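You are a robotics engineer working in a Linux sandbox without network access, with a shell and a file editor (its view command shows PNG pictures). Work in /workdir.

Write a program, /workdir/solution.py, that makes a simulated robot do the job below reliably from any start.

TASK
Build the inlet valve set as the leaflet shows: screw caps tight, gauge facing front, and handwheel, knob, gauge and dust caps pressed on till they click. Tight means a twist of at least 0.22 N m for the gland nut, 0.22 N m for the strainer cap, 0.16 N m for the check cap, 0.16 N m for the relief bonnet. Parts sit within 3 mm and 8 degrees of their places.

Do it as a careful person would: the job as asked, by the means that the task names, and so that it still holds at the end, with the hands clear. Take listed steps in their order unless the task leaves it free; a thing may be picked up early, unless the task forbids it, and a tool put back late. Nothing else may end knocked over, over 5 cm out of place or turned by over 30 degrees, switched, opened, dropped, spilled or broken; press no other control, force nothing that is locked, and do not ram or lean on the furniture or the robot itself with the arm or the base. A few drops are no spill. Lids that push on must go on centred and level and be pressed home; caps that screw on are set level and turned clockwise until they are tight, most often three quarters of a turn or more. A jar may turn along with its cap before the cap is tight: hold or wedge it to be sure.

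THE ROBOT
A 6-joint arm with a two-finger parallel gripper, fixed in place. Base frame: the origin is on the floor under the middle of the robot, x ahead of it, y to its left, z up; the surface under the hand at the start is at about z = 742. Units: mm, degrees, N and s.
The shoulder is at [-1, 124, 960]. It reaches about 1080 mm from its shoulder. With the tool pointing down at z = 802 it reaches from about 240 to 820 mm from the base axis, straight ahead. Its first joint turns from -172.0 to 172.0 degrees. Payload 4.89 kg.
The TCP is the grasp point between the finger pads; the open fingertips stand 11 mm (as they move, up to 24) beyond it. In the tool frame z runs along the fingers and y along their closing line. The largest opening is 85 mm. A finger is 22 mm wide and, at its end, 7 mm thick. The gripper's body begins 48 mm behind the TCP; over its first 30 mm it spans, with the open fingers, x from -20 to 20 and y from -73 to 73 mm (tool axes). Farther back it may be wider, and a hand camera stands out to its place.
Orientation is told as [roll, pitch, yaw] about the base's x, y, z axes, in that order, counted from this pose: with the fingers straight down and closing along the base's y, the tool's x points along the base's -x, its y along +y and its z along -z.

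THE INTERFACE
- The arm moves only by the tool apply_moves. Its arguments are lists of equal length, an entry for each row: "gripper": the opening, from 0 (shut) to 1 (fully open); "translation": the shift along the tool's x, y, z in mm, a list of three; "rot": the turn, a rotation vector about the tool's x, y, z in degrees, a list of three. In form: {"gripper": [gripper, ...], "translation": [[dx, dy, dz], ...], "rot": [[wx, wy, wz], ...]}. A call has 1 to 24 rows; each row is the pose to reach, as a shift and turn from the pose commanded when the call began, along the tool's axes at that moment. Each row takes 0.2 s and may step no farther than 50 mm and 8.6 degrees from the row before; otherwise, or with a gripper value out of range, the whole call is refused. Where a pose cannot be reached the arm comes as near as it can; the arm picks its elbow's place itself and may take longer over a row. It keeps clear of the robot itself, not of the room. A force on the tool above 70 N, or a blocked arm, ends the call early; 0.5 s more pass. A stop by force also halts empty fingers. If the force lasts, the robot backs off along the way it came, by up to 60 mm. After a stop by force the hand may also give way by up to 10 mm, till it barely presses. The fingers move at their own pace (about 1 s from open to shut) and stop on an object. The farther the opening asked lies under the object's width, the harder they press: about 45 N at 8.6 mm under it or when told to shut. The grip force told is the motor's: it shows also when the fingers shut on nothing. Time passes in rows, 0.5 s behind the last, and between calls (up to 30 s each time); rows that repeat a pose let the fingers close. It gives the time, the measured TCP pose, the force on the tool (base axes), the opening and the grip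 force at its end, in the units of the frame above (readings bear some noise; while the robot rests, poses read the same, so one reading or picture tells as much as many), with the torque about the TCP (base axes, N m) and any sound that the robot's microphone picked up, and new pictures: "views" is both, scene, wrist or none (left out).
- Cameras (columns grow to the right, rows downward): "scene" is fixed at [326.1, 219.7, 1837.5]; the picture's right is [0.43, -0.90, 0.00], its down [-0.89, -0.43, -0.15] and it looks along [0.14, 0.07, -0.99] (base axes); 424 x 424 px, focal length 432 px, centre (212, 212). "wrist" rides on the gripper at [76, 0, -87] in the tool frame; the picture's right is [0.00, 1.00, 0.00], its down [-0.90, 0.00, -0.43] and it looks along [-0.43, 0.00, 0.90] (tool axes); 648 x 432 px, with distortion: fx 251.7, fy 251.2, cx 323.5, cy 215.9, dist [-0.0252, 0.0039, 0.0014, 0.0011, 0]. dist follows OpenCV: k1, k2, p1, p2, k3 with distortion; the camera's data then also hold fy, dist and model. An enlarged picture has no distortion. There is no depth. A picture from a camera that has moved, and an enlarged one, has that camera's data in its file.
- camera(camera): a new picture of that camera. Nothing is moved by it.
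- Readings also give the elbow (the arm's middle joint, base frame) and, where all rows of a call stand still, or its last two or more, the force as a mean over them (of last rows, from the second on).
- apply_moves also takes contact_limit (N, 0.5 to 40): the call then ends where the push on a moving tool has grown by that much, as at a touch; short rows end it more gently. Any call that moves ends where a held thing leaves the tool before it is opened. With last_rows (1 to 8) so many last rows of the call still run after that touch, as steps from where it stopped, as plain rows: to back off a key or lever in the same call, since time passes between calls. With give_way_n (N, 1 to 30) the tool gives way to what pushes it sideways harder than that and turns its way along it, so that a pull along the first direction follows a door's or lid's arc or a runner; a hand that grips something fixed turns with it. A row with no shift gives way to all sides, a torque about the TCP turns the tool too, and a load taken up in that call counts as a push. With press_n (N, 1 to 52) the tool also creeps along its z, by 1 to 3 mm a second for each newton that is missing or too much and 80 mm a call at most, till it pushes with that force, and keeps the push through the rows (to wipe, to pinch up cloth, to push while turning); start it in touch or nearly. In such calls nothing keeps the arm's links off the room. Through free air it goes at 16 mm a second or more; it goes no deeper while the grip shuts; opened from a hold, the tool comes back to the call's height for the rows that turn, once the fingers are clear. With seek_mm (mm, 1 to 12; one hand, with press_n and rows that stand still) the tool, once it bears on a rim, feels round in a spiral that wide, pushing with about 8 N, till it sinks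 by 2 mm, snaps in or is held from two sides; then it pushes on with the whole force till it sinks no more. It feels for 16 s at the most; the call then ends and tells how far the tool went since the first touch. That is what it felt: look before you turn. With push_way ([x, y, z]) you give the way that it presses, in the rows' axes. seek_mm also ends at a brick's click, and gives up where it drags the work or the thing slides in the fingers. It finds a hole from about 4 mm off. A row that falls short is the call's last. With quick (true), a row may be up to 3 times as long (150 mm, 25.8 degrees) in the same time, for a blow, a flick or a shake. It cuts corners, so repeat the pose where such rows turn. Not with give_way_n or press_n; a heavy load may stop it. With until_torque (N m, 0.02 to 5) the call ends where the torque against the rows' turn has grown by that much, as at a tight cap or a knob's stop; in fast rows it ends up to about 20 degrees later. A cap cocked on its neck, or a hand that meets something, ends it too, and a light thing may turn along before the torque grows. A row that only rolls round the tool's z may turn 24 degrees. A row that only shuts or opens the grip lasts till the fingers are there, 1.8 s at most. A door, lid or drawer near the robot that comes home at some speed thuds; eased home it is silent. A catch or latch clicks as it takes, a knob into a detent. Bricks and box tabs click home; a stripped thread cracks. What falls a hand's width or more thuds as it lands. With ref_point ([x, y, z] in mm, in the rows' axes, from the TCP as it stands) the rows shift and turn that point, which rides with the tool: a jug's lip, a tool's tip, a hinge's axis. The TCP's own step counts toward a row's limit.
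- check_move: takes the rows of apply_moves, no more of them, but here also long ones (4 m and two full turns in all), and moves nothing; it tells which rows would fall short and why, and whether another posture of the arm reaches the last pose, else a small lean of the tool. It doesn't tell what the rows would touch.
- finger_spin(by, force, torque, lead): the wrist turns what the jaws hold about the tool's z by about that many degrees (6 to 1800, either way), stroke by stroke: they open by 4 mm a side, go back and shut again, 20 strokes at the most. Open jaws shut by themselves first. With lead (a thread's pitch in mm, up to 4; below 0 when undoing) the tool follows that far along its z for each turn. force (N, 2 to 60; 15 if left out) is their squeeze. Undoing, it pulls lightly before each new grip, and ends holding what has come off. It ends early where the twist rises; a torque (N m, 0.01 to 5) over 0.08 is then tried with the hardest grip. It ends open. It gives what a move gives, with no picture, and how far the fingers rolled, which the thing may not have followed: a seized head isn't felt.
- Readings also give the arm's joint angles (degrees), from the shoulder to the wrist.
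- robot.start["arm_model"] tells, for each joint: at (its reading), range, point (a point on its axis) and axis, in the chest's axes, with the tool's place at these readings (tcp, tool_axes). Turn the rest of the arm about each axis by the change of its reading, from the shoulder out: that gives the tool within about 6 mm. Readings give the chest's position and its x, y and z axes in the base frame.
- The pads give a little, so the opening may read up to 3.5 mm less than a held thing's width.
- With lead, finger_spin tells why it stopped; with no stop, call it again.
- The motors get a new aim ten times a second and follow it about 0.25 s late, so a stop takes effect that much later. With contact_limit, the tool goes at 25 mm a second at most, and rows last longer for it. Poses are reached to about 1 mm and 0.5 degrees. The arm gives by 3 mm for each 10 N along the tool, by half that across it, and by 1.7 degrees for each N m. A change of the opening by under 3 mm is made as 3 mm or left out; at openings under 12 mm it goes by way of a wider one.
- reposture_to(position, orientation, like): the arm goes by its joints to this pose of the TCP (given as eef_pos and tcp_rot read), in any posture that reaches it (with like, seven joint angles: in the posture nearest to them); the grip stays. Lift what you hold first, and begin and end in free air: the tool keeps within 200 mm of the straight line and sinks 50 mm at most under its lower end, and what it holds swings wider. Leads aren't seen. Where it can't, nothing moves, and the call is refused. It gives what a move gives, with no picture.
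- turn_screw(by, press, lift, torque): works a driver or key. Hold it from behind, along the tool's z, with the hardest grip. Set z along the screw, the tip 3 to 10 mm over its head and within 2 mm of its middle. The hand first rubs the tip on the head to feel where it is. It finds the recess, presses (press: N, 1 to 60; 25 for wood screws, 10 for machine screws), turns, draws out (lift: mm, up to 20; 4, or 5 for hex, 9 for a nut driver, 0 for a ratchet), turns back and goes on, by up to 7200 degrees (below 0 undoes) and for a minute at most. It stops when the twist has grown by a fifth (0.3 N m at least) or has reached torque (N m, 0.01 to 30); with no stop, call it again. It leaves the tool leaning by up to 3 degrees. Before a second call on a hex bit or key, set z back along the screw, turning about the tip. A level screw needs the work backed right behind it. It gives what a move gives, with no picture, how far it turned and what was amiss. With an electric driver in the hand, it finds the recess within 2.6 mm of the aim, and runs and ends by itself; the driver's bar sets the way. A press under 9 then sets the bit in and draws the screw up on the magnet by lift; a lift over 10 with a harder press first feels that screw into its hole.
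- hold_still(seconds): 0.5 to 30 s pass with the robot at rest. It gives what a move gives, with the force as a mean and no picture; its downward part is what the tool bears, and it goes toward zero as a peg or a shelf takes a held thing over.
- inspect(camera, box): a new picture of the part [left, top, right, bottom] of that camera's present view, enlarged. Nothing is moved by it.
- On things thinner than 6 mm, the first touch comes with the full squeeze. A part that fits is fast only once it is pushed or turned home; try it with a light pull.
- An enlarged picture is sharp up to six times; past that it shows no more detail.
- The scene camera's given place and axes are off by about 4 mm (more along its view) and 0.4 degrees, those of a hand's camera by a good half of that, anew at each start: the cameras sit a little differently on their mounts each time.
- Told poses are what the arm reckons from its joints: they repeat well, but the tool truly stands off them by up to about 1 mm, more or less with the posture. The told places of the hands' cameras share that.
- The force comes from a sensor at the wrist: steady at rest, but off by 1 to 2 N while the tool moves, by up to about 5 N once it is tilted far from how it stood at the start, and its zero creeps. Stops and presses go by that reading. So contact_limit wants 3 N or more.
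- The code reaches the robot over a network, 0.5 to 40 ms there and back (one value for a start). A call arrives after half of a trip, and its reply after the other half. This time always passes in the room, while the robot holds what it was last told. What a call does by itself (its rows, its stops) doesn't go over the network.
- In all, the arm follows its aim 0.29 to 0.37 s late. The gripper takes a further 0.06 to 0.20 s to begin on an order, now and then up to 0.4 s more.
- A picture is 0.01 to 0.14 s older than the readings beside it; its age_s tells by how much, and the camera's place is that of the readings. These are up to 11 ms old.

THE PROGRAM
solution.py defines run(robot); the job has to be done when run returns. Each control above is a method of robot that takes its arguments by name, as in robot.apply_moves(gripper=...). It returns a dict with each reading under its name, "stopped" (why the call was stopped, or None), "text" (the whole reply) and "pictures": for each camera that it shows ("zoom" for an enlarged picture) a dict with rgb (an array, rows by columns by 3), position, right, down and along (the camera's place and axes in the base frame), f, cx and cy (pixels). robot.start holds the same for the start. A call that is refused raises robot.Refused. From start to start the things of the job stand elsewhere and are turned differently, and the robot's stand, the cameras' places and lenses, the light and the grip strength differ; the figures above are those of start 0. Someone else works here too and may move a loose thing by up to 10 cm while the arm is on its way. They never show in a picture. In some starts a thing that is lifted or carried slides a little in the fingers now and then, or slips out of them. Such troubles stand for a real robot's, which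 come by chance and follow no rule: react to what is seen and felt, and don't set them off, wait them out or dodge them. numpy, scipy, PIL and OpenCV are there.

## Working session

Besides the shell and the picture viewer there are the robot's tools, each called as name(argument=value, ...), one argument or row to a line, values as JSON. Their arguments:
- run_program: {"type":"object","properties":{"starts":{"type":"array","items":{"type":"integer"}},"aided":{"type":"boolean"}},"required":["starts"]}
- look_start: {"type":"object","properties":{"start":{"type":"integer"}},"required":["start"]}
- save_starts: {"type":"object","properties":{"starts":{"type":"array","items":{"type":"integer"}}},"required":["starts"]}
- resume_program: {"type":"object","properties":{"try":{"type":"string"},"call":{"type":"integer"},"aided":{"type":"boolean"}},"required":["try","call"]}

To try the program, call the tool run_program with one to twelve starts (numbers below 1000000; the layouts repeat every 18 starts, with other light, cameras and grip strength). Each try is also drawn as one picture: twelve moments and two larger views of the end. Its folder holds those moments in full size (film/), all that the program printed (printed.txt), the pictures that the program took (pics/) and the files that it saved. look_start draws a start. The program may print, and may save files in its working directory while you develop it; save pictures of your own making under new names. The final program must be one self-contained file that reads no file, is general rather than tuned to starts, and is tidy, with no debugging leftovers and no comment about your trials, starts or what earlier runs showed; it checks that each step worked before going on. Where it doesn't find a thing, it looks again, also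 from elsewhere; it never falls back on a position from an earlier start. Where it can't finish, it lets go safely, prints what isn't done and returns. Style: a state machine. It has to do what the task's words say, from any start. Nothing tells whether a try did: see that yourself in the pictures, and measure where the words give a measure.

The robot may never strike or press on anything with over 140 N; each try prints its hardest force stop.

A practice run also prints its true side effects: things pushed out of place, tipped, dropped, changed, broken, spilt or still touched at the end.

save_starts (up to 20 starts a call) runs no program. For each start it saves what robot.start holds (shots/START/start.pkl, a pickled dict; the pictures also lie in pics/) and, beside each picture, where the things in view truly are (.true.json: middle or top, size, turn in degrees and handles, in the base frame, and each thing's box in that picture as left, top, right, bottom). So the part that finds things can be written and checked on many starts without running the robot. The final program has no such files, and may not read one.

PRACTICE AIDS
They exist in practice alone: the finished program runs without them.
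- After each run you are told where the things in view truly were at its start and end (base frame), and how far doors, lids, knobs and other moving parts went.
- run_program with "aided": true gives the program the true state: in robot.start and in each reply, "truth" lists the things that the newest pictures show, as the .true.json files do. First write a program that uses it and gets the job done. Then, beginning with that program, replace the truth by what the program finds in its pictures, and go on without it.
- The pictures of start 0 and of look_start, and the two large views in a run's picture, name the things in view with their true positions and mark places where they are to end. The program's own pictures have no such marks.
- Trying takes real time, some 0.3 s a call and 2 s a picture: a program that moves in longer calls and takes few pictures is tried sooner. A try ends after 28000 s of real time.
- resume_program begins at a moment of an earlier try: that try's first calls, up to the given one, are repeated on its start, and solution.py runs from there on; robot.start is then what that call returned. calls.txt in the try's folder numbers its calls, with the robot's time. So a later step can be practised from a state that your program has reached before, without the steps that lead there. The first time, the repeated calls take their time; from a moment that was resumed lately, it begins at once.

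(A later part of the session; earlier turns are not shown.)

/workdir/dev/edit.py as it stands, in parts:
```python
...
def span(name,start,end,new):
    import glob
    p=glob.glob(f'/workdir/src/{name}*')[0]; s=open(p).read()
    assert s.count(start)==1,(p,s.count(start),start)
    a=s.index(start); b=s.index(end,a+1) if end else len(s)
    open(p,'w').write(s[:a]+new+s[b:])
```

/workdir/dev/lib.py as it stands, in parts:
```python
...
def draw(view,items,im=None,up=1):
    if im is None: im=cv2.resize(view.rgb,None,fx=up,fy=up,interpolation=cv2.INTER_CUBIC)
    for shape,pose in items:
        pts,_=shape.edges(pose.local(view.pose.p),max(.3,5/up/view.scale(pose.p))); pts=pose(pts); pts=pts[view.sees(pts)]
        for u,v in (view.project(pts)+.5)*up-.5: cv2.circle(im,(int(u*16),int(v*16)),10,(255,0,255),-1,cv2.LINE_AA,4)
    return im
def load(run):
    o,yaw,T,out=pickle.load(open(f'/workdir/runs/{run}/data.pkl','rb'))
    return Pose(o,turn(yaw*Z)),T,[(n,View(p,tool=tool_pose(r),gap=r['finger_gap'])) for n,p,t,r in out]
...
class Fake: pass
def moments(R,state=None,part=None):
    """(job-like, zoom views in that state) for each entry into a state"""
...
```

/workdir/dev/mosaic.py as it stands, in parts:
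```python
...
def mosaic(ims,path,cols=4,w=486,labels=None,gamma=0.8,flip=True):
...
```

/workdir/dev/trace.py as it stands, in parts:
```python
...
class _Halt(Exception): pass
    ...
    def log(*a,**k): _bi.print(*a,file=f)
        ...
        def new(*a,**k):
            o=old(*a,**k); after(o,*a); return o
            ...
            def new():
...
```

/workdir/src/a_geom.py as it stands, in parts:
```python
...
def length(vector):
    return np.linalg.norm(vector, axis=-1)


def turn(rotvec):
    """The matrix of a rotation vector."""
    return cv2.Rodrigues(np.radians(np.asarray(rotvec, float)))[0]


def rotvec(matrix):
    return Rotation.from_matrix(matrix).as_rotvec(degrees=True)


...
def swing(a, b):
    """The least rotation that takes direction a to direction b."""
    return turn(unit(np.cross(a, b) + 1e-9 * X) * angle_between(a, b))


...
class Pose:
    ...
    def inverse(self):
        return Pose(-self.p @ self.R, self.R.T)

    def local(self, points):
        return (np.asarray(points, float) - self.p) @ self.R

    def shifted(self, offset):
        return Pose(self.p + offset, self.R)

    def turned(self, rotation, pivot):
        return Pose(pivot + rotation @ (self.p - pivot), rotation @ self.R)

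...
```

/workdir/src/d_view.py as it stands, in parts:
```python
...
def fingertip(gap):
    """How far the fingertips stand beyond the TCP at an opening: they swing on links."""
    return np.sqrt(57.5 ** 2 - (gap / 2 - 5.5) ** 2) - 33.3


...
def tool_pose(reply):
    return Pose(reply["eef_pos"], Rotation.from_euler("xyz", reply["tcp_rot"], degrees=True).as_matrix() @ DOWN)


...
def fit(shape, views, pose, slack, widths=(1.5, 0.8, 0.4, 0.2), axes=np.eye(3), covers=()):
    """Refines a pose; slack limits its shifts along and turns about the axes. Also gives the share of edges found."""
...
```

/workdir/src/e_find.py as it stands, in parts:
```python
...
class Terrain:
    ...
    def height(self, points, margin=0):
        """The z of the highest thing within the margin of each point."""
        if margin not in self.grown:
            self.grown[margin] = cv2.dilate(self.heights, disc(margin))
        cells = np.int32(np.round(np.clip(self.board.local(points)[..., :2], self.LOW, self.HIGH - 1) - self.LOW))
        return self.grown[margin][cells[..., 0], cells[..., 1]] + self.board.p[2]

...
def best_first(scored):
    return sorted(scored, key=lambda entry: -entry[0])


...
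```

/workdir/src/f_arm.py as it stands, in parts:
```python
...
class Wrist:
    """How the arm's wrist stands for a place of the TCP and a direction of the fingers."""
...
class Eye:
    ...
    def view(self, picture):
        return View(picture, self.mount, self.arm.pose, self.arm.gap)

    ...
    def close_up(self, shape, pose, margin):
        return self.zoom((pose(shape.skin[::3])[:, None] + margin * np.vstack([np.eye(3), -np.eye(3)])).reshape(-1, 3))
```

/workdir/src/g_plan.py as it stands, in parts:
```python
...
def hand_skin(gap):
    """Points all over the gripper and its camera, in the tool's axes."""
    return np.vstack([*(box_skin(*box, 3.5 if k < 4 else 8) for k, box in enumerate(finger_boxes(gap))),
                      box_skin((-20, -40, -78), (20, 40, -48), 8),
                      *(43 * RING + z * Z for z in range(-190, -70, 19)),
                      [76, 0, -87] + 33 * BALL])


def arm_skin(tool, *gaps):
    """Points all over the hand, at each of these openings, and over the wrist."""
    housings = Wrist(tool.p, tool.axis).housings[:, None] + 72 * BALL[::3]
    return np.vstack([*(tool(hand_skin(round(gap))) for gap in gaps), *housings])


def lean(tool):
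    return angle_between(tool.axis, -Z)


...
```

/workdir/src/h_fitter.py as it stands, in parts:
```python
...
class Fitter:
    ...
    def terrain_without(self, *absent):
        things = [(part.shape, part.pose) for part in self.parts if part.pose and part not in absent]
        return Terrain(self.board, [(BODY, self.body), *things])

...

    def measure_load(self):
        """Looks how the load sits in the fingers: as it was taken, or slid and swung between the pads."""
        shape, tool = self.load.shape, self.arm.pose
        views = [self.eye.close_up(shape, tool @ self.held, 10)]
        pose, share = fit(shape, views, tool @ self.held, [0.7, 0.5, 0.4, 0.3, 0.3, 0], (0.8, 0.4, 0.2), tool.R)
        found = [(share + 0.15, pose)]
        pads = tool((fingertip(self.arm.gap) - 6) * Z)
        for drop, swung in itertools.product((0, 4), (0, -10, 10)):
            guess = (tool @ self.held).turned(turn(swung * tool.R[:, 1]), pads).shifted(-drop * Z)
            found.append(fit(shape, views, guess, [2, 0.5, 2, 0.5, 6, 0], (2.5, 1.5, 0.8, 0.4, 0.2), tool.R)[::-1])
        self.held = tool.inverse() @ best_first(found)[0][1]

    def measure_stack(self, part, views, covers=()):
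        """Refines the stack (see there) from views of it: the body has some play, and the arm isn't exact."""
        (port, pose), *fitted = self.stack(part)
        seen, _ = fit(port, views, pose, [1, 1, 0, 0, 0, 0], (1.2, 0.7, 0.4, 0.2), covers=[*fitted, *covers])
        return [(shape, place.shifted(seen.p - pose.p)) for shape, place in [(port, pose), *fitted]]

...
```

```bash
cd /workdir && ./tr 014_start15 "== LOCATE check poppet" "== LOCATE relief piston" 200 | grep -v "gap 0.0" | cut -c1-200 | head -70; ./py - <<'E'
from dev.lib import *
R=Run('014_start15')
ims=[]
for j in list(moments(R,None,'check poppet'))[:12]:
    if j.state in('LOCATE','PICK'):
        T=[t for n in j.ns for t in R.by[n][3].get('truth') or [] if t['name']=='check poppet']
        print(j.state,j.n,[(j.body.local(t['centre']),t['tilt'],t.get('turn')) for t in T[:1]])
        if len(ims)<6: ims+=[draw(v,[(j.part.shape,j.part.pose)]) if j.state=='PICK' else v.rgb for v in j.get()]
mosaic(ims,'/workdir/pics/m.png',3,400)
E
```

```text
== LOCATE check poppet #100 t=157 -399.4 -60.5 -0.7 ax-87.9 2.1 0. 
 # 101 -276.4 -48.8 134.6 45.3 F 0.7 -0.4 0.1 gap 32.4 0.0 
 # 103 -367.0 -49.6 134.6 45.8 F -0.2 -0.3 0.0 gap 32.4 0.1 
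 cands 102 104 2.12 -399.8 -60.4 -1.9 ax-87.5 2.5 0. | 2.11 -399.8 -60.4 -2. ax-87.5 2.5 0. | 2.10 -399.9 -60.4 -2. ax-87.5 2.5 0.1
== PICK check poppet #104 t=162 -399.8 -60.4 -1.9 ax-87.5 2.5 0. 
 # 105 -419.0 -59.4 46.5 133.1 F -0.5 0.2 0.4 gap 22.4 0.0 
 fit pick 106 d 0.07 0.09 -0.03 rot 0. 0. 0. 0.58
 mark 2.08
 # 107 -419.3 -59.4 39.1 133.0 F 0.1 -0.1 0.2 gap 22.4 0.1 
 # 108 cl5 -419.1 -59.4 18.1 133.0 F -0.3 -0.6 0.5 gap 22.4 0.1 
 # 109 -419.1 -59.4 18.2 133.0 F 0.0 -0.5 0.5 gap 8.0 38.9 
 # 110 cl12 -419.2 -59.1 28.6 133.0 F -0.7 -0.1 -0.8 gap 8.0 39.0 
== SET_DOWN check poppet #110 t=178 
 # 111 -296.1 -117.3 40.8 20.2 F -0.3 0.6 0.2 gap 8.0 39.1 
 fit measure_load 112 d -0.13 -0.09 -0.06 rot -0. -0. -0. 0.52
 fit measure_load 112 d -0.08 -0.1 -0.04 rot -0. -0.4 -0. 0.52
 fit measure_load 112 d -0.1 -0.1 0.25 rot -0. -1.4 0. 0.49
 fit measure_load 112 d -1.81 -0.03 -5.57 rot -0. 15. -0. 0.18
 fit measure_load 112 d -0.65 -0.17 1.44 rot -0. -1.4 -0. 0.42
 fit measure_load 112 d -2.31 -0.14 7.33 rot -0. -8. 0. 0.26
 fit measure_load 112 d -0.69 -0.09 -1.21 rot -0. 9.4 -0. 0.35
 # 113 -296.5 -117.9 33.0 20.2 F 0.1 0.1 0.0 gap 8.0 38.9 
 # 114 cl4.0 -296.5 -117.3 26.7 20.2 F 0.4 0.0 0.8 gap 8.0 38.5 TOUCH
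 # 115 -296.5 -117.3 26.7 20.2 F 0.4 -0.1 0.3 gap 19.6 0.1 
 # 116 -296.5 -117.9 59.5 20.2 F -0.2 0.1 -0.4 gap 19.6 0.0 
== LOCATE check poppet #116 t=190 -306.8 -139. 12.7 ax 24.4 60.1 -16.1
 # 117 -250.0 -114.3 143.4 45.5 F -0.7 -0.1 -0.2 gap 19.6 0.1 
 # 119 -349.8 -114.4 142.7 46.0 F 0.3 -0.3 -0.5 gap 19.6 0.0 
 cands 118 120 2.12 -306.9 -139.4 12.6 ax 24.3 60.3 -16.1 | 2.11 -306.9 -139.4 12.6 ax 24.3 60.3 -16.1 | 2.11 -306.9 -139.4 12.4 ax 24.6 60.7 -15. 
== PICK check poppet #120 t=195 -306.9 -139.4 12.6 ax 24.3 60.3 -16.1
 # 121 -297.1 -118.2 58.2 20.4 F 0.1 0.2 -0.4 gap 22.8 0.1 
 fit pick 122 d -0.18 0.08 0.01 rot 0. 0. 0. 0.53
 mark 2.12
 # 123 -296.9 -118.2 51.4 20.4 F 0.2 -0.1 0.8 gap 22.8 0.1 
 # 124 cl5 -296.9 -118.3 26.7 20.4 F -0.2 -0.4 0.2 gap 22.8 0.0 
 # 125 -296.9 -118.3 26.7 20.4 F 0.2 -0.4 -0.1 gap 8.0 38.9 
 # 126 cl12 -296.9 -118.3 36.8 20.4 F 0.3 0.4 -0.9 gap 8.0 39.2 
== SET_DOWN check poppet #126 t=208 
 # 127 -296.6 -133.2 40.6 19.9 F 0.1 0.1 -0.3 gap 7.6 38.9 
 fit measure_load 128 d 0.25 0.05 0.03 rot -0. -0. 0. 0.48
 fit measure_load 128 d 0.13 0.04 0.76 rot -0. -1.1 -0. 0.54
 fit measure_load 128 d 0.07 0.04 0.94 rot -0. -1.4 0. 0.52
 fit measure_load 128 d -1.61 0.03 -4.38 rot -0. 12.5 -0. 0.19
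 fit measure_load 128 d -0.1 0.02 1.22 rot -0. -1.3 0. 0.48
 fit measure_load 128 d -0.69 -0.12 2.78 rot -0. -2.4 0. 0.42
 fit measure_load 128 d -0.3 0.04 -0.69 rot -0. 9.8 -0. 0.39
 # 129 -297.3 -133.6 33.1 19.9 F 0.2 0.1 0.0 gap 7.6 39.2 
 # 130 cl4.0 -297.4 -133.6 26.8 19.9 F -0.2 0.1 0.7 gap 7.6 38.5 TOUCH
 # 131 -297.4 -133.6 26.8 19.9 F -0.3 0.0 0.3 gap 19.6 0.1 
 # 132 -297.3 -133.6 59.6 19.9 F 0.2 -0.1 -0.7 gap 19.6 0.1 
== LOCATE check poppet #132 t=217 -307.7 -154.8 12.7 ax 24.8 59.9 -16.1
 # 133 -250.4 -130.2 143.0 45.8 F -0.5 -0.2 -0.2 gap 19.6 0.0 
 # 135 -350.5 -130.8 142.9 45.7 F 0.3 -0.5 -0.3 gap 19.6 0.1 
 cands 134 136 2.11 -307.2 -154.4 12.5 ax 24.5 60.1 -16.1 | 2.10 -307.2 -154.4 12.5 ax 24.6 60. -16.1 | 2.10 -307.3 -154.5 12.4 ax 24.8 60.4 -15. 
== PICK check poppet #136 t=222 -307.2 -154.4 12.5 ax 24.5 60.1 -16.1
 # 137 -289.9 -119.5 47.5 20.0 F -0.2 -0.1 0.8 gap 22.8 0.1 
 fit pick 138 d 0.15 -0.23 0.12 rot 0. 0. 0. 0.59
 mark 1.96
 # 139 -290.3 -119.4 39.8 20.0 F -0.5 -0.5 0.8 gap 22.8 0.0 
 # 140 -291.0 -120.1 39.8 20.0 F 0.0 0.0 0.5 gap 22.8 0.1 
 # 141 -290.2 -120.7 39.5 20.0 F -0.4 -0.2 0.5 gap 22.8 0.1 
 # 142 cl5 -290.2 -120.1 37.9 20.1 F 0.3 -0.2 1.4 gap 22.8 0.1 TOUCH
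check poppet PICK: the fingers met something on their way down
== RECOVER check poppet #142 t=233 -307.2 -154.4 12.5 ax 24.5 60.1 -16.1
 # 143 hold_ seconds: 2 -290.5 -120.5 37.6 20.0 F 0.7 -0.7 2.3 gap 22.8 0.0 
 # 144 -289.9 -121.2 49.2 20.0 F -0.2 -0.1 0.0 gap 22.8 0.2 
== SURVEY check poppet #144 t=237 -307.2 -154.4 12.5 ax 24.5 60.1 -16.1
 survey check poppet -307.3 -154.3 13.1 ax 24.5 60.1 -16.1; relief piston 68.5 -252.6 -10.4 ax 0. 0. 90.; tap spindle -301.7 -212.5 -0.2 ax 0. 0. 90.; filter seal -100.1 -154.5 9.8 ax 0. 0. 90.; gauge
== LOCATE check poppet #181 t=263 -307.3 -154.3 13.1 ax 24.5 60.1 -16.1
 cands 183 185 2.12 -307.5 -154.5 12.2 ax 24.6 60. -16.1 | 2.12 -307.5 -154.5 12.2 ax 24.6 60. -16.1 | 2.12 -307.5 -154.5 12.1 ax 24.9 60.3 -15.2
LOCATE 100 [(array([-417.01,  -58.67,   -1.75]), 90, None)]
PICK 104 [(array([-417.01,  -58.67,   -1.75]), 90, None)]
LOCATE 116 [(array([-300.47, -123.84,    8.25]), 106, None)]
PICK 120 [(array([-300.47, -123.84,    8.25]), 106, None)]
LOCATE 132 [(array([-299.96, -138.7 ,    8.25]), 106, None)]
PICK 136 [(array([-299.96, -138.7 ,    8.25]), 106, None)]
LOCATE 181 [(array([-299.96, -138.7 ,    8.25]), 106, None)]
PICK 185 [(array([-299.96, -138.7 ,    8.25]), 106, None)]
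```

View /workdir/pics/m.png

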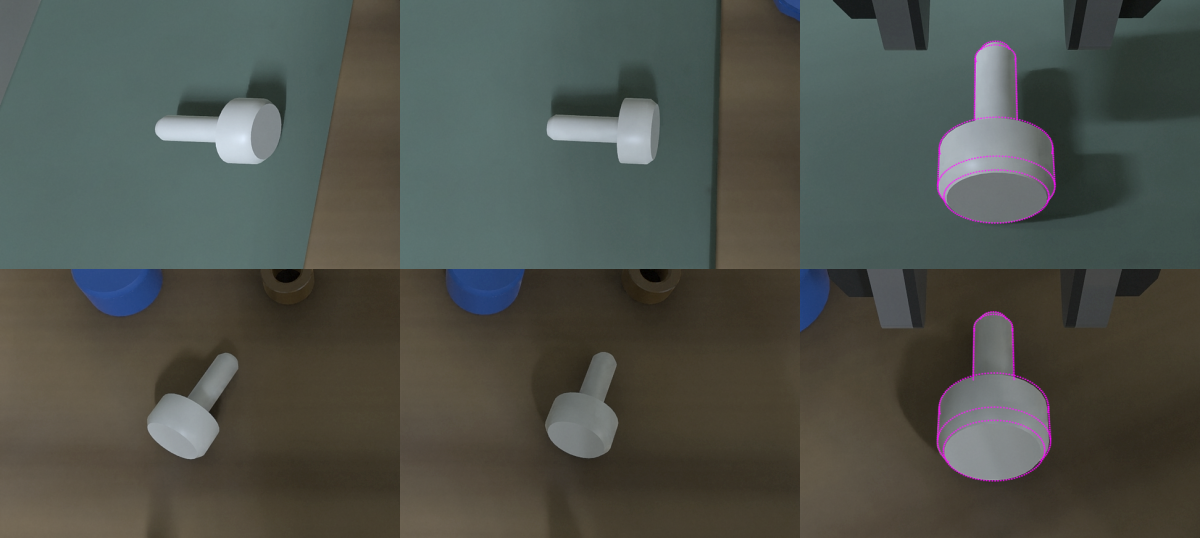

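```bash
cd /workdir && ./py - <<'E'
from dev.lib import *
R=Run('014_start15')
for j in list(moments(R,'PICK','check poppet'))[2:6]:
    j.terrain=j.terrain_without(j.part)
    print('---',j.n)
    for l in R.log:
        if j.n<l[0]<=j.n1 and l[1]=='apply_moves':
            t=tool_pose(l[3]); w=Wrist(t.p,t.axis); sk=arm_skin(t,l[3]['finger_gap']); h=j.terrain.height(sk,2)-sk[:,2]; k=h.argmax()
            print(l[0],j.body.local(t.p),'lean %.0f'%lean(t),l[3]['joint angles'][1:5],'st %.0f'%(w.stretch),l[3]['ft_force'],l[3]['ft_torque'],'lift %.1f'%h[k],t.local(sk[k]),(l[3]['stopped'] or '')[:260])
E
for r in 4 15; do ./tr 014_start$r "== INSERT strainer cap" "== VERIFY" 170 | grep -v measure_load; done; for r in 2 15; do ./tr 014_start$r "== INSERT handwheel" "== VERIFY" 170 | grep -v measure_load; done;  ./tr 014_start2 "== INSERT blue" "== VERIFY" 170
```

```text
--- 136
137 [-289.94 -119.45   47.45] lean 61 [58.2, 0.0, 58.6, 59.4] st 713 [-0.2, -0.1, 0.8] [0.06, -0.03, 0.06] lift -20.2 [-40.9   13.29 -95.  ] 
139 [-290.3  -119.38   39.75] lean 61 [58.8, 0.0, 58.7, 60.1] st 713 [-0.5, -0.5, 0.8] [0.11, -0.05, 0.01] lift -12.5 [-40.9   13.29 -95.  ] 
140 [-291.01 -120.08   39.75] lean 61 [58.7, 0.0, 58.9, 60.2] st 712 [0.0, 0.0, 0.5] [0.05, 0.02, 0.05] lift -12.5 [-40.9   13.29 -95.  ] 
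141 [-290.17 -120.65   39.45] lean 61 [58.6, 0.0, 59.1, 60.3] st 711 [-0.4, -0.2, 0.5] [0.07, -0.01, 0.04] lift -12.2 [-40.9   13.29 -95.  ] 
142 [-290.17 -120.09   37.85] lean 60 [58.5, 0.0, 59.4, 61.1] st 710 [0.3, -0.2, 1.4] [0.1, -0.03, 0.01] lift -11.5 [-40.9   13.29 -95.  ] stopped in row 3: the force on the tool changed by as much as was asked; the commanded pose now lies on the row's line, as far along as the tool got
--- 185
186 [-296.77 -133.08   57.55] lean 1 [31.0, 0.0, 101.7, 131.9] st 516 [-0.3, -0.1, 0.0] [0.02, -0.06, 0.06] lift -33.4 [-11.    11.    23.94] 
188 [-297.27 -133.57   51.15] lean 1 [31.6, 0.0, 102.0, 132.8] st 515 [0.2, 0.3, 0.3] [-0.02, 0.03, 0.04] lift -27.0 [-11.    11.    23.94] 
189 [-297.27 -133.57   26.35] lean 1 [34.0, 0.0, 102.6, 135.9] st 511 [-0.2, -0.3, 0.6] [0.02, -0.05, 0.04] lift -2.2 [-11.    11.    23.94] 
190 [-297.27 -133.57   26.35] lean 1 [34.0, 0.0, 102.6, 135.9] st 511 [-0.4, 0.4, 0.5] [-0.05, -0.08, 0.04] lift -2.0 [-11.     4.    24.18] 
191 [-297.27 -133.57   36.25] lean 1 [33.0, 0.0, 102.4, 134.7] st 513 [0.2, 0.1, -0.3] [-0.04, 0.0, 0.02] lift -11.9 [-11.     4.    24.18] 
--- 201
202 [-298.34 -133.77   47.15] lean 61 [63.1, 0.0, 48.4, 51.2] st 746 [0.9, 0.3, 0.8] [0.06, 0.05, -0.02] lift -26.0 [-11.   -19.    23.89] 
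204 [-298.41 -133.98   40.25] lean 61 [63.6, 0.0, 48.5, 51.8] st 745 [-0.1, 0.2, 0.1] [-0.01, 0.04, 0.05] lift -19.1 [-11.   -19.    23.89] 
205 [-298.41 -133.98   40.25] lean 61 [63.6, 0.0, 48.5, 51.8] st 745 [0.1, 0.3, 0.3] [-0.01, 0.04, 0.04] lift -19.1 [-11.   -19.    23.89] 
206 [-297.76 -133.07   39.85] lean 61 [63.7, 0.0, 48.3, 51.7] st 746 [-0.2, 0.3, -0.5] [-0.07, 0.1, 0.08] lift -18.7 [-11.   -19.    23.89] 
207 [-297.48 -133.07   25.65] lean 61 [64.7, 0.0, 48.5, 53.0] st 745 [0.1, 0.5, 0.4] [0.0, 0.05, 0.06] lift -4.4 [-11.   -19.    23.89] stopped in row 6: the force on the tool changed by as much as was asked; the commanded pose now lies on the row's line, as far along as the tool got
--- 250
251 [-299.01 -147.83   57.15] lean 1 [29.9, 0.0, 103.6, 132.4] st 506 [-0.3, 0.5, 0.2] [-0.06, -0.04, 0.04] lift -33.0 [-11.   -18.5   23.94] 
253 [-298.74 -148.12   49.85] lean 1 [30.6, 0.0, 103.9, 133.3] st 504 [-0.2, 0.2, 0.1] [-0.02, -0.06, 0.04] lift -25.7 [-11.   -18.5   23.94] 
254 [-300.57 -148.1    50.05] lean 1 [30.6, 0.0, 103.8, 133.3] st 505 [0.3, 0.1, 0.3] [0.0, 0.03, 0.06] lift -25.9 [-11.   -18.5   23.94] 
255 [-299.86 -147.26   49.95] lean 1 [30.7, 0.0, 103.7, 133.3] st 505 [-0.1, -0.2, 0.1] [0.05, -0.01, 0.05] lift -25.8 [-11.   -18.5   23.94] 
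256 [-299.5  -147.19   25.05] lean 1 [33.2, 0.0, 104.4, 136.5] st 501 [0.6, 0.2, 0.7] [-0.05, 0.06, 0.02] lift -0.9 [-11.   -18.5   23.94] 
257 [-299.57 -147.26   25.05] lean 1 [33.1, 0.0, 104.5, 136.9] st 501 [0.7, -0.2, 0.1] [0.03, 0.07, 0.03] lift -0.7 [-11.    11.5   24.18] 
258 [-299.64 -147.33   34.75] lean 1 [32.1, 0.0, 104.3, 135.6] st 502 [-0.1, 0.3, -0.3] [-0.02, -0.03, 0.05] lift -10.4 [-11.    11.5   24.18] 
== INSERT strainer cap #386 t=711 
 # 387 -65.7 18.6 142.6 36.4 F 0.3 0.4 0.1 gap 29.9 38.4 
 fit measure_stack 389 d -0.37 0.5 0.0 rot 0. 0. 0. 0.64
 # 390 -65.8 0.4 132.4 36.4 F -1.0 -1.0 1.8 gap 29.9 37.9 
 # 391 -66.3 0.9 132.6 36.4 F -1.1 -2.3 1.6 gap 29.9 38.3 
 # 392 cl5 -66.1 0.7 131.4 36.4 F -0.8 -0.4 0.7 gap 29.9 37.8 TOUCH
 # 393 cl8 -66.2 0.4 130.7 36.4 F -0.9 -0.2 0.2 gap 29.9 38.0 TOUCH
 # 394 -66.6 1.2 131.1 36.5 F -1.4 -1.2 1.0 gap 29.9 38.0 
 # 395 press_n: 12 seek_mm: 4 -65.7 0.3 120.5 36.4 F -0.9 -0.4 2.5 gap 29.9 37.9 stopped: stopped in row 6: it sank and bears again or is held from two sides; the command
 # 396 cl8 -65.6 0.3 120.2 36.5 F 0.3 0.1 1.5 gap 29.9 37.9 TOUCH
 # 397 -65.8 1.1 120.7 36.5 F -0.8 0.4 1.9 gap 29.9 38.4 
 # 398 press_n: 12 seek_mm: 4 -66.4 3.7 105.0 36.5 F 1.2 -0.7 2.2 gap 29.9 38.5 stopped: stopped in row 6: it sank and bears again or is held from two sides; the commande
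== SCREW strainer cap #398 t=737 
 # 399 press_n: 8 until_torque: 0.3 -65.5 1.3 103.8 -53.3 F -9.9 -12.8 7.0 gap 29.9 38.4 
 # 400 -65.4 1.9 103.7 -53.3 F -0.8 0.0 0.0 gap 42.3 0.1 
 # 401 -65.4 4.7 103.9 -53.3 F 1.1 0.5 0.2 gap 42.3 0.0 
 # 402 -64.4 -0.2 103.9 -53.3 F 1.2 0.3 -0.5 gap 42.3 0.0 
 # 403 finge by: 1080 force: 25 torque: 0.31 lead: 1.7 -66.3 0.2 100.6 -123.5 F 1.0 -0.1 0.3 gap 44.4 0.0 fingers rolled: 970.0 strokes: 6
 # 404 finge by: 1080 force: 25 torque: 0.31 lead: 1.7 -66.1 0.3 100.5 -35.4 F 0.4 -0.1 0.0 gap 44.4 0.0 stopped: the twist at the wrist rose to the torque asked for fing
 # 405 -66.0 0.4 100.5 -35.4 F 0.8 -0.3 0.0 gap 41.2 0.1 
 # 406 -66.1 -0.0 132.3 -35.4 F 0.8 0.1 -0.2 gap 41.2 0.1 
== VERIFY strainer cap #406 t=839 -64.2 0.1 56.8 ax-2.3 1.7 87.2
== INSERT strainer cap #537 t=968 
 # 538 -65.9 19.5 143.3 45.9 F -0.1 -0.2 -0.5 gap 30.0 38.3 
 fit measure_stack 540 d 0.06 0.45 0.0 rot 0. 0. 0. 0.64
 # 541 -65.9 1.1 133.4 45.9 F 0.7 0.0 0.2 gap 30.0 38.4 
 # 542 cl5 -65.7 1.2 117.7 45.9 F 0.6 -0.2 -0.4 gap 30.0 38.2 TOUCH
 # 543 cl8 -66.1 0.7 104.3 45.9 F 0.8 -0.2 0.6 gap 30.0 38.1 TOUCH
== SCREW strainer cap #543 t=981 
 # 544 press_n: 8 until_torque: 0.3 -66.0 0.7 103.9 -44.3 F -0.4 1.8 8.0 gap 30.0 38.4 
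 # 545 -66.0 0.7 104.0 -44.4 F 0.9 -0.4 0.0 gap 42.0 0.1 
 # 546 -66.1 -0.9 103.1 -44.4 F 0.6 0.0 -0.7 gap 42.0 0.1 
 # 547 -66.7 1.2 103.1 -44.4 F 0.5 0.0 -1.1 gap 42.0 0.1 
 # 548 -66.7 1.2 103.1 -44.4 F 0.6 0.0 -1.0 gap 42.0 0.0 
 # 549 finge by: 1080 force: 25 torque: 0.31 lead: 1.7 -66.3 0.4 99.4 -114.1 F 0.7 -0.5 -0.5 gap 44.8 0.1 fingers rolled: 970.0 strokes: 6
 # 550 finge by: 1080 force: 25 torque: 0.31 lead: 1.7 -66.3 0.1 99.5 43.1 F 0.5 0.0 -0.2 gap 44.8 0.1 stopped: the twist at the wrist rose to the torque asked for finger
 # 551 -66.3 0.0 99.5 43.1 F 0.3 -0.2 -0.4 gap 42.0 0.0 
 # 552 -66.0 0.2 131.5 43.1 F -0.1 0.4 -0.8 gap 42.0 0.1 
== VERIFY strainer cap #552 t=1085 -66.6 0.7 56.1 ax 0. 0. 90.
== INSERT handwheel #491 t=1122 
 # 492 -131.4 11.4 145.0 12.5 F -0.9 -1.0 -0.7 gap 40.8 39.9 
 # 493 -132.2 20.0 144.8 12.6 F -1.6 -1.2 -0.8 gap 40.8 39.6 
 fit measure_stack 495 d 0.07 0.51 0.0 rot 0. 0. 0. 0.51
 fit measure_target 495 d -0.2 -0.49 0.0 rot 0. 0. 0. 0.58
 # 496 -131.7 -0.3 133.8 12.5 F -0.7 -1.2 -0.2 gap 40.8 40.0 
 # 497 cl5 -131.8 0.4 128.4 12.5 F -0.1 -0.4 -1.4 gap 40.8 40.1 TOUCH
 # 498 cl8 -131.6 0.5 124.4 12.6 F -0.3 1.0 5.3 gap 40.8 40.2 
== PRESS handwheel #498 t=1134 
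 # 499 -131.5 0.4 124.3 12.6 F -1.3 1.2 11.1 gap 40.8 39.9 
 # 500 -131.6 0.5 124.3 12.5 F -0.5 0.0 13.2 gap 40.8 40.3 
 # 501 -132.0 0.7 123.3 12.6 F -0.4 1.2 16.1 gap 40.8 40.3 heard: snap
 # 502 -131.9 0.8 123.3 12.6 F -0.4 -1.0 -2.0 gap 40.8 40.2 
 # 503 -131.9 0.7 124.3 12.6 F -0.7 -0.8 0.1 gap 52.8 0.1 
 # 504 -132.0 0.7 152.6 12.6 F -0.8 -0.6 -0.3 gap 52.8 0.0 
== VERIFY handwheel #504 t=1143 -131.6 1.3 100.3 ax-0.1 -0.3 89.7
== INSERT handwheel #637 t=1399 
 # 638 -131.8 13.0 146.1 45.8 F -0.3 -0.5 -0.7 gap 40.8 38.1 
 # 639 -131.4 21.7 146.2 45.8 F 0.0 -0.5 -0.4 gap 40.8 37.8 
 fit measure_stack 641 d -0.2 0.91 0.0 rot 0. 0. 0. 0.58
 fit measure_target 641 d 0.22 -0.61 0.0 rot 0. 0. 0. 0.58
 # 642 -131.9 1.3 135.2 45.8 F 0.0 -0.3 -0.2 gap 40.8 38.2 
 # 643 -131.9 1.3 135.1 45.8 F -0.2 -0.3 -0.2 gap 40.8 38.1 
 # 644 -132.6 0.6 135.2 45.8 F 0.3 -0.1 -0.5 gap 40.8 38.5 
 # 645 cl5 -132.3 1.3 129.4 45.8 F 0.4 0.4 -0.3 gap 40.8 38.5 TOUCH
 # 646 cl8 -132.0 1.2 125.6 45.8 F 2.0 3.0 3.9 gap 40.8 38.4 
== PRESS handwheel #646 t=1413 
 # 647 -132.1 1.1 125.5 45.8 F 1.5 2.2 7.2 gap 40.8 37.7 
 # 648 -132.0 1.2 125.5 45.8 F 0.8 1.7 11.7 gap 40.8 37.6 
 # 649 -132.0 1.2 125.4 45.8 F 0.3 0.7 15.6 gap 40.8 38.1 
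 # 650 -131.9 1.2 125.4 45.8 F -0.5 0.2 19.7 gap 40.8 37.8 
 # 651 -131.9 1.5 125.3 45.8 F -0.9 -0.4 23.7 gap 40.8 38.2 
 # 652 -131.9 2.1 124.9 45.8 F -1.4 -0.9 27.6 gap 40.8 38.5 
 # 653 -132.0 1.7 123.6 45.8 F -1.3 -2.1 29.4 gap 40.8 38.4 heard: snap
 # 654 -132.0 1.7 123.6 45.8 F -0.6 0.0 -2.1 gap 40.8 38.1 
 # 655 -132.0 1.6 124.7 45.8 F -0.1 -0.6 -0.2 gap 52.8 0.0 
 # 656 -131.7 2.3 152.3 45.8 F 0.4 -0.2 -0.1 gap 52.8 0.0 
== VERIFY handwheel #656 t=1427 -132.1 1.8 99.2 ax 0. -0.6 89.4
== INSERT blue dust cap #579 t=1258 
 # 580 -102.1 -33.8 106.2 27.2 F -1.3 -1.1 -0.1 gap 26.4 33.0 
 # 581 -101.9 -33.6 102.3 27.2 F -0.8 0.2 0.4 gap 26.4 33.2 
 fit measure_load 582 d -0.2 0.07 -0.42 rot 0. -0. 0. 0.48
 fit measure_load 582 d 0.44 0.05 -1.42 rot 0. -0.1 0. 0.65
 fit measure_load 582 d 0.16 0.06 -1.59 rot -0. -3.7 0. 0.53
 fit measure_load 582 d 0.5 0.05 -1.47 rot 0.1 0. 0. 0.65
 fit measure_load 582 d 0.25 0.06 -1.17 rot 0. -0.1 -0. 0.63
 fit measure_load 582 d -0.17 0.05 -1.09 rot -0. -3.8 0. 0.49
 fit measure_load 582 d 0.31 0.05 -1.21 rot 0. -0. 0. 0.63
 fit measure_stack 583 d 0.39 0.23 0.0 rot 0. 0. 0. 0.50
 # 584 -98.7 -45.6 86.2 27.2 F -1.2 -1.0 0.4 gap 26.4 33.3 
 # 585 -98.7 -45.6 86.2 27.2 F -1.1 -0.9 0.3 gap 26.4 32.6 
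 # 586 -97.9 -45.0 86.0 27.2 F -2.0 -0.7 -0.4 gap 26.4 33.0 
 # 587 cl5 -98.6 -44.3 81.5 27.2 F -0.5 -0.4 -0.2 gap 26.4 33.0 TOUCH
 # 588 cl8 -98.7 -44.7 70.7 27.2 F -2.8 -0.9 4.8 gap 26.4 33.2 
== PRESS blue dust cap #588 t=1272 
 # 589 -98.8 -44.6 70.7 27.2 F -4.3 -1.7 9.8 gap 26.4 33.2 
 # 590 -98.8 -44.5 70.6 27.2 F -5.4 -1.2 14.7 gap 26.4 32.5 
 # 591 -98.8 -45.2 69.5 27.2 F -7.8 -2.2 18.5 gap 26.4 32.7 heard: snap
 # 592 -98.8 -45.2 69.5 27.2 F -0.4 -1.1 -0.3 gap 26.0 33.0 
 # 593 -98.8 -45.2 69.5 27.2 F -0.5 -1.1 0.0 gap 38.4 0.0 
 # 594 -98.6 -45.4 99.1 27.2 F -1.2 -0.4 0.2 gap 38.4 0.0 
== VERIFY blue dust cap #594 t=1281 -98.8 -45.8 42.1 ax 0.1 0.1 89.9
```

```bash
cd /workdir && grep -l check_move runs/*/calls.txt | head; ./py - <<'E'
from dev.lib import *
R=Run('014_start15')
for j in list(moments(R,'PICK','check poppet'))[2:5:2]:
    j.terrain=j.terrain_without(j.part)
    l=[l for l in R.log if j.n<l[0]<=j.n1 and l[1]=='apply_moves'][-1]
    t=tool_pose(l[3])
    for m in (0,4,8,12):
        sk=arm_skin(t,l[3]['finger_gap']); h=j.terrain.height(sk,m)-sk[:,2]; k=h.argmax(); print(m,h[k],t.local(sk[k]),j.board.local(sk[k]))
    for p in j.parts:
        if p.pose:
            q=t.local(p.pose(p.shape.skin)); q=q[(q[:,2]<0)&(q[:,2]>-330)]
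            if len(q) and length(q[:,:2]).min()<70: k=length(q[:,:2]).argmin(); print('  ',p.name,q[k],j.board.local(p.pose.p),p.pose.axis)
    print(j.board.local(Wrist(t.p,t.axis).housings))
print(len(hand_skin(20)))
E
```

```text
0 -16.47467686345908 [-11.    19.    23.89] [-313.91   29.27   16.47]
4 -11.508404366968534 [-40.9   13.29 -95.  ] [-257.8   133.39   49.21]
8 -9.689946827466542 [-43.  -0. -95.] [-245.37  128.59   47.39]
12 -9.689946827466542 [-43.  -0. -95.] [-245.37  128.59   47.39]
   strainer cap [-52.34  11.4  -91.84] [-254.84  149.19    1.  ] [0. 0. 1.]
   blue dust cap [-24.95  42.77  -3.84] [-332.65   75.25    1.02] [0. 0. 1.]
[[-199.46  224.78  157.39]
 [-195.52  170.2   241.09]
 [ -61.87  179.86  241.09]]
0 -4.432066233144042 [-11.   -19.    23.89] [-280.12    4.58    4.43]
4 -2.4134826402091676 [-20.    38.39 -26.11] [-332.57   57.99   20.86]
8 -2.3935643910294857 [-20.    30.51 -26.11] [-324.74   57.23   20.84]
12 -2.373646141849804 [-20.    22.64 -26.11] [-316.9    56.48   20.82]
   strainer cap [ -48.47  -19.74 -112.65] [-254.75  149.73    0.91] [0. 0. 1.]
   blue dust cap [-28.06  28.82 -33.7 ] [-332.73   75.32    0.45] [0. 0. 1.]
[[-276.83  232.78  142.61]
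 [-268.45  183.82  229.4 ]
 [-136.37  206.44  229.4 ]]
2052
```

```bash
cd /workdir && ./py - <<'E'
from dev.lib import *
R=Run('014_start15')
for n in [137,139,140,141,142,143,144,145,205,206,207,208,209]:
    r=R.by[n][3]; t=tool_pose(r); print(n,r['time'],t.p,r['ft_force'],r.get('mean force'),np.array(r['ft_force'])@t.R,np.array(r['ft_torque'])@t.R,r.get('heard'))
last={}
for l in R.log[:270]:
    for t in l[3].get('truth') or []:
        if t['name'] in('strainer cap','tap handwheel','check spring','gland nut'):
            c=np.array(t['centre'])
            if t['name'] not in last or length(c-last[t['name']])>0.5: print(l[0],t['name'],c,t.get('size'),t['tilt'])
            last[t['name']]=c
# other leaning picks, all runs
import os
for d in sorted(glob.glob('runs/014*')):
    R=Run(os.path.basename(d))
    print(d,[(l[0],round(lean(tool_pose(l[3]))),round(Wrist(tool_pose(l[3]).p,tool_pose(l[3]).axis).stretch),bool(l[3]['stopped'])) for l in R.log if l[2].get('contact_limit') in(5,) and lean(tool_pose(l[3]))>20])
E
```

```text
137 228.2 [252.6 597.8 805.2] [-0.2, -0.1, 0.8] None [ 0.81 -0.03 -0.19] [ 0.03 -0.05 -0.07] None
139 229.7 [252.4 598.1 797.5] [-0.5, -0.5, 0.8] None [ 1.01 -0.3   0.17] [-0.03 -0.09 -0.08] None
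140 230.8 [251.4 598.1 797.5] [0.0, 0.0, 0.5] None [ 0.44 -0.   -0.24] [ 0.02  0.   -0.07] None
141 231.9 [251.6 597.1 797.2] [-0.4, -0.2, 0.5] None [ 0.65 -0.05  0.15] [ 0.   -0.03 -0.07] None
142 233.1 [252.  597.5 795.6] [0.3, -0.2, 1.4] None [ 1.11 -0.29 -0.88] [-0.03 -0.06 -0.08] None
143 235.7 [251.5 597.4 795.3] [0.7, -0.7, 2.3] [0.58, -0.55, 2.3] [ 1.8 -0.9 -1.5] [-0.11 -0.15 -0.07] None
144 237.1 [251.4 596.5 806.9] [-0.2, -0.1, 0.0] None [ 0.11 -0.02  0.19] [-0.02  0.03 -0.05] None
145 242.7 [ 568.2  235.2 1047.3] [-0.2, 0.1, -1.0] None [-0.06  0.15  1.01] [ 0.04  0.01 -0.04] None
205 340.3 [236.4 593.3 798. ] [0.1, 0.3, 0.3] None [ 0.13  0.17 -0.38] [ 0.03  0.04 -0.04] None
206 341.4 [237.5 593.5 797.6] [-0.2, 0.3, -0.5] None [-0.46  0.36  0.21] [ 0.06  0.12 -0.05] None
207 343.2 [237.7 593.3 783.4] [0.1, 0.5, 0.4] None [ 0.16  0.32 -0.54] [ 0.04  0.04 -0.06] None
208 345.7 [237.6 593.3 783.4] [0.0, 0.4, 0.3] [0.2, 0.4, 0.37] [ 0.14  0.31 -0.37] [ 0.03  0.03 -0.05] None
209 347.4 [237.6 593.3 807.1] [0.7, 0.4, -0.1] None [-0.47 -0.15 -0.65] [-0.06  0.11 -0.05] None
1 check spring [394. 621. 772.] [13.0, 13.0, 28.0] 0
1 gland nut [336. 347. 767.] [39.0, 39.0, 28.0] 22
1 tap handwheel [294. 719. 765.] [41.0, 41.0, 14.0] 0
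1 strainer cap [358. 655. 777.] [39.0, 39.0, 37.0] 0
runs/014_start11 [(197, 49, 410, False), (458, 34, 585, False)]
runs/014_start12 [(127, 61, 409, False), (172, 44, 348, False), (476, 48, 289, False)]
runs/014_start13 [(392, 39, 158, False), (448, 53, 669, False), (457, 50, 406, False), (547, 42, 276, False), (752, 47, 407, False)]
runs/014_start15 [(142, 60, 710, True), (207, 61, 745, True), (273, 61, 744, False), (506, 22, 225, False), (592, 46, 297, False)]
runs/014_start2 [(440, 47, 186, False)]
runs/014_start4 [(448, 45, 590, False)]
runs/014_start5 [(414, 39, 706, False)]
runs/014_start8 [(219, 53, 654, False), (229, 50, 422, True), (491, 41, 425, False)]
```

```bash
cd /workdir && cat > /tmp/e1.py <<'E'
from dev.edit import *
span('h_','    def measure_load(self):','    def measure_stack','''    def measure_load(self):
        """Looks how the load sits in the fingers: as it was taken, slid down, or swung between the pads."""
        shape, tool = self.load.shape, self.arm.pose
        taken, axes = tool @ self.held, swing(tool.axis, -Z) @ tool.R
        views = [self.eye.close_up(shape, taken, 10)]
        pads = tool((fingertip(self.arm.gap) - 6) * Z)
        guesses = [(taken, [0.7, 0.5, 0.4, 0.3, 0.3, 0], 0.0)]
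        guesses += [(taken.shifted(-drop * Z), [0.5, 0.5, 1, 0.3, 0.3, 0], 0.05) for drop in (2, 4, 6, 8)]
        guesses += [(taken.turned(turn(angle * tool.R[:, 1]), pads), [2, 0.5, 2, 0.5, 4, 0], 0.2)
                    for angle in (0, -7, 7, -14, 14)]
        found = []
        for guess, slack, doubt in guesses:
            pose, share = fit(shape, views, guess, slack, (slack[2] + 0.4, 0.8, 0.4, 0.2), axes)
            found.append((share - doubt, pose))
        self.held = tool.inverse() @ best_first(found)[0][1]

''')
E
./py /tmp/e1.py; cat > dev/t_load.py <<'E'
from dev.lib import *
import os, dev.lib as L
fits=[]; of=L.fit
def nf(*a,**k):
    o=of(*a,**k); fits.append(o); return o
L.fit=nf
for run in sorted(os.path.basename(d) for a in sys.argv[1:] for d in glob.glob('/workdir/runs/'+a+'*')):
    R=Run(run)
    for j in moments(R):
        if j.state not in('INSERT','SET_DOWN') or not j.ns: continue
        r=R.by[j.ns[0]][3]; tool=tool_pose(r); pose=tool@j.held; c=pose(j.part.shape.middle)
        T=[t for n in j.ns for t in R.by[n][3].get('truth') or [] if t['name']==TRUE.get(j.part.name,j.part.name) and length(c-t['centre'])<30]
        if not T: continue
        j.arm=Fake(); j.arm.pose=tool; j.arm.gap=r['finger_gap']; j.eye=Fake(); v=R.view(j.ns[0],j.mount); j.eye.close_up=lambda *a:v
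        fits.clear(); j.measure_load(); new=tool@j.held; ax=swing(tool.axis,-Z)@tool.R
        d=(T[0]['centre']-c)@ax; e=(new(j.part.shape.middle)-c)@ax; rot=length(rotvec(new.R@pose.R.T))
        if length(d)>1.7 or length(e)>1.2 or rot>1 or not j.part.shape.round: print(run[4:],j.state[:3],j.part.name,j.ns[0],'true',np.round(d,1),'seen',np.round(e,1),'rot %.1f'%rot,' '.join('%.0f'%(100*s) for _,s in fits))
E
./py dev/t_load.py 014
```

```text
start13 INS seat bush 66 true [-1.4  0.8 -1. ] seen [-0.5  0.3 -0.1] rot 0.1 59 59 15 14 12 60 60 60 26 32
start13 INS test knob 834 true [-0.4  0.2  4.2] seen [0.3 0.1 4.7] rot 0.0 15 71 73 71 66 78 57 77 28 27
start15 INS strainer basket 91 true [-1.6 -0.5 -0.6] seen [-0.8 -0.2 -0.1] rot 0.2 77 34 29 25 26 82 59 68 44 37
start15 INS filter seal 388 true [-1.1 -0.5 -1.8] seen [-0.8  0.1 -0.2] rot 0.0 46 28 25 21 19 55 42 34 40 37
start15 INS check spring 437 true [-0.6 -0.3 -0.6] seen [-0.1  0.1  1.7] rot 0.0 22 32 18 20 17 43 27 28 22 18
start15 INS relief spring 460 true [-0.1 -0.5 -2. ] seen [-0.7 -0.2 -0.1] rot 0.0 47 35 32 33 32 47 42 46 45 33
start2 INS strainer basket 138 true [-0.2  0.1 -3.3] seen [-0.4 -0.1 -2.7] rot 0.7 25 26 23 19 25 84 37 84 35 25
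start2 INS check poppet 163 true [-0.   0.1  2.7] seen [0.3 0.1 2.7] rot 0.0 42 62 59 49 32 60 60 43 20 14
start5 INS filter seal 187 true [0.7 0.4 1. ] seen [-0.1  0.   1.3] rot 0.0 38 44 42 21 20 44 40 43 32 25
start5 INS check spring 260 true [-1.3 -0.   1.1] seen [-0.6  0.  -0.1] rot 2.2 17 16 14 14 12 38 32 17 24 20
start5 INS test knob 496 true [-0.6 -0.2  1.9] seen [-0.2 -0.   0. ] rot 0.1 68 67 63 12 18 71 71 70 47 69
start8 INS check spring 329 true [-0.6  0.2  0.3] seen [-0.6 -0.  -0.7] rot 1.4 15 18 21 9 16 40 33 24 24 23
```

```bash
cd /workdir && sed -i 's/        if not T: continue/        if not T: T=[dict(centre=c+np.nan)]/' dev/t_load.py && ./py dev/t_load.py 014 | grep -E "nan|gauge"; ./py - <<'E'
from dev.lib import *
ims=[]
for r in (8,13,4):
  R=Run('014_start%d'%r)
  for nm in('pressure gauge','check spring'):
    for j in list(moments(R,'INSERT',nm))[:1]:
        v=j.get()[0]; ims.append(draw(v,[(j.part.shape,v.tool@j.held)]))
mosaic(ims,'/workdir/pics/m.png',6,260)
E
```

```text
start11 INS pressure gauge 592 true [nan nan nan] seen [-0.1 -0.6 -0.4] rot 0.1 53 53 27 27 26 57 62 58 63 48
start12 INS pressure gauge 583 true [nan nan nan] seen [-0.2  0.5 -0.2] rot 0.1 57 56 32 28 19 57 59 58 61 48
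start13 INS pressure gauge 869 true [nan nan nan] seen [ 0.  -0.4  5.9] rot 0.1 31 35 58 58 56 37 34 36 36 27
start15 INS pressure gauge 704 true [nan nan nan] seen [ 0.1 -0.3 -0.2] rot 0.4 53 53 37 24 26 54 61 57 59 47
start2 INS pressure gauge 554 true [nan nan nan] seen [ 0.5 -0.1 -0.2] rot 0.2 54 45 41 33 30 57 63 57 62 46
start4 INS pressure gauge 568 true [nan nan nan] seen [-0.2  0.1 -0.3] rot 0.1 60 59 37 29 21 60 66 63 67 47
start5 INS pressure gauge 542 true [nan nan nan] seen [-0.2 -0.2 -0. ] rot 0.2 56 56 33 25 20 56 58 56 59 41
start8 INS pressure gauge 643 true [nan nan nan] seen [-0.2 -0.3  7.1] rot 0.2 30 33 47 56 57 34 32 36 34 36
start8 INS pressure gauge 659 true [nan nan nan] seen [-0.4  0.3 -0.3] rot 0.1 62 44 40 40 27 63 62 60 63 58
start8 INS pressure gauge 674 true [nan nan nan] seen [-0.2 -0.2 -1.7] rot 0.2 41 36 37 33 29 63 61 59 62 49
```

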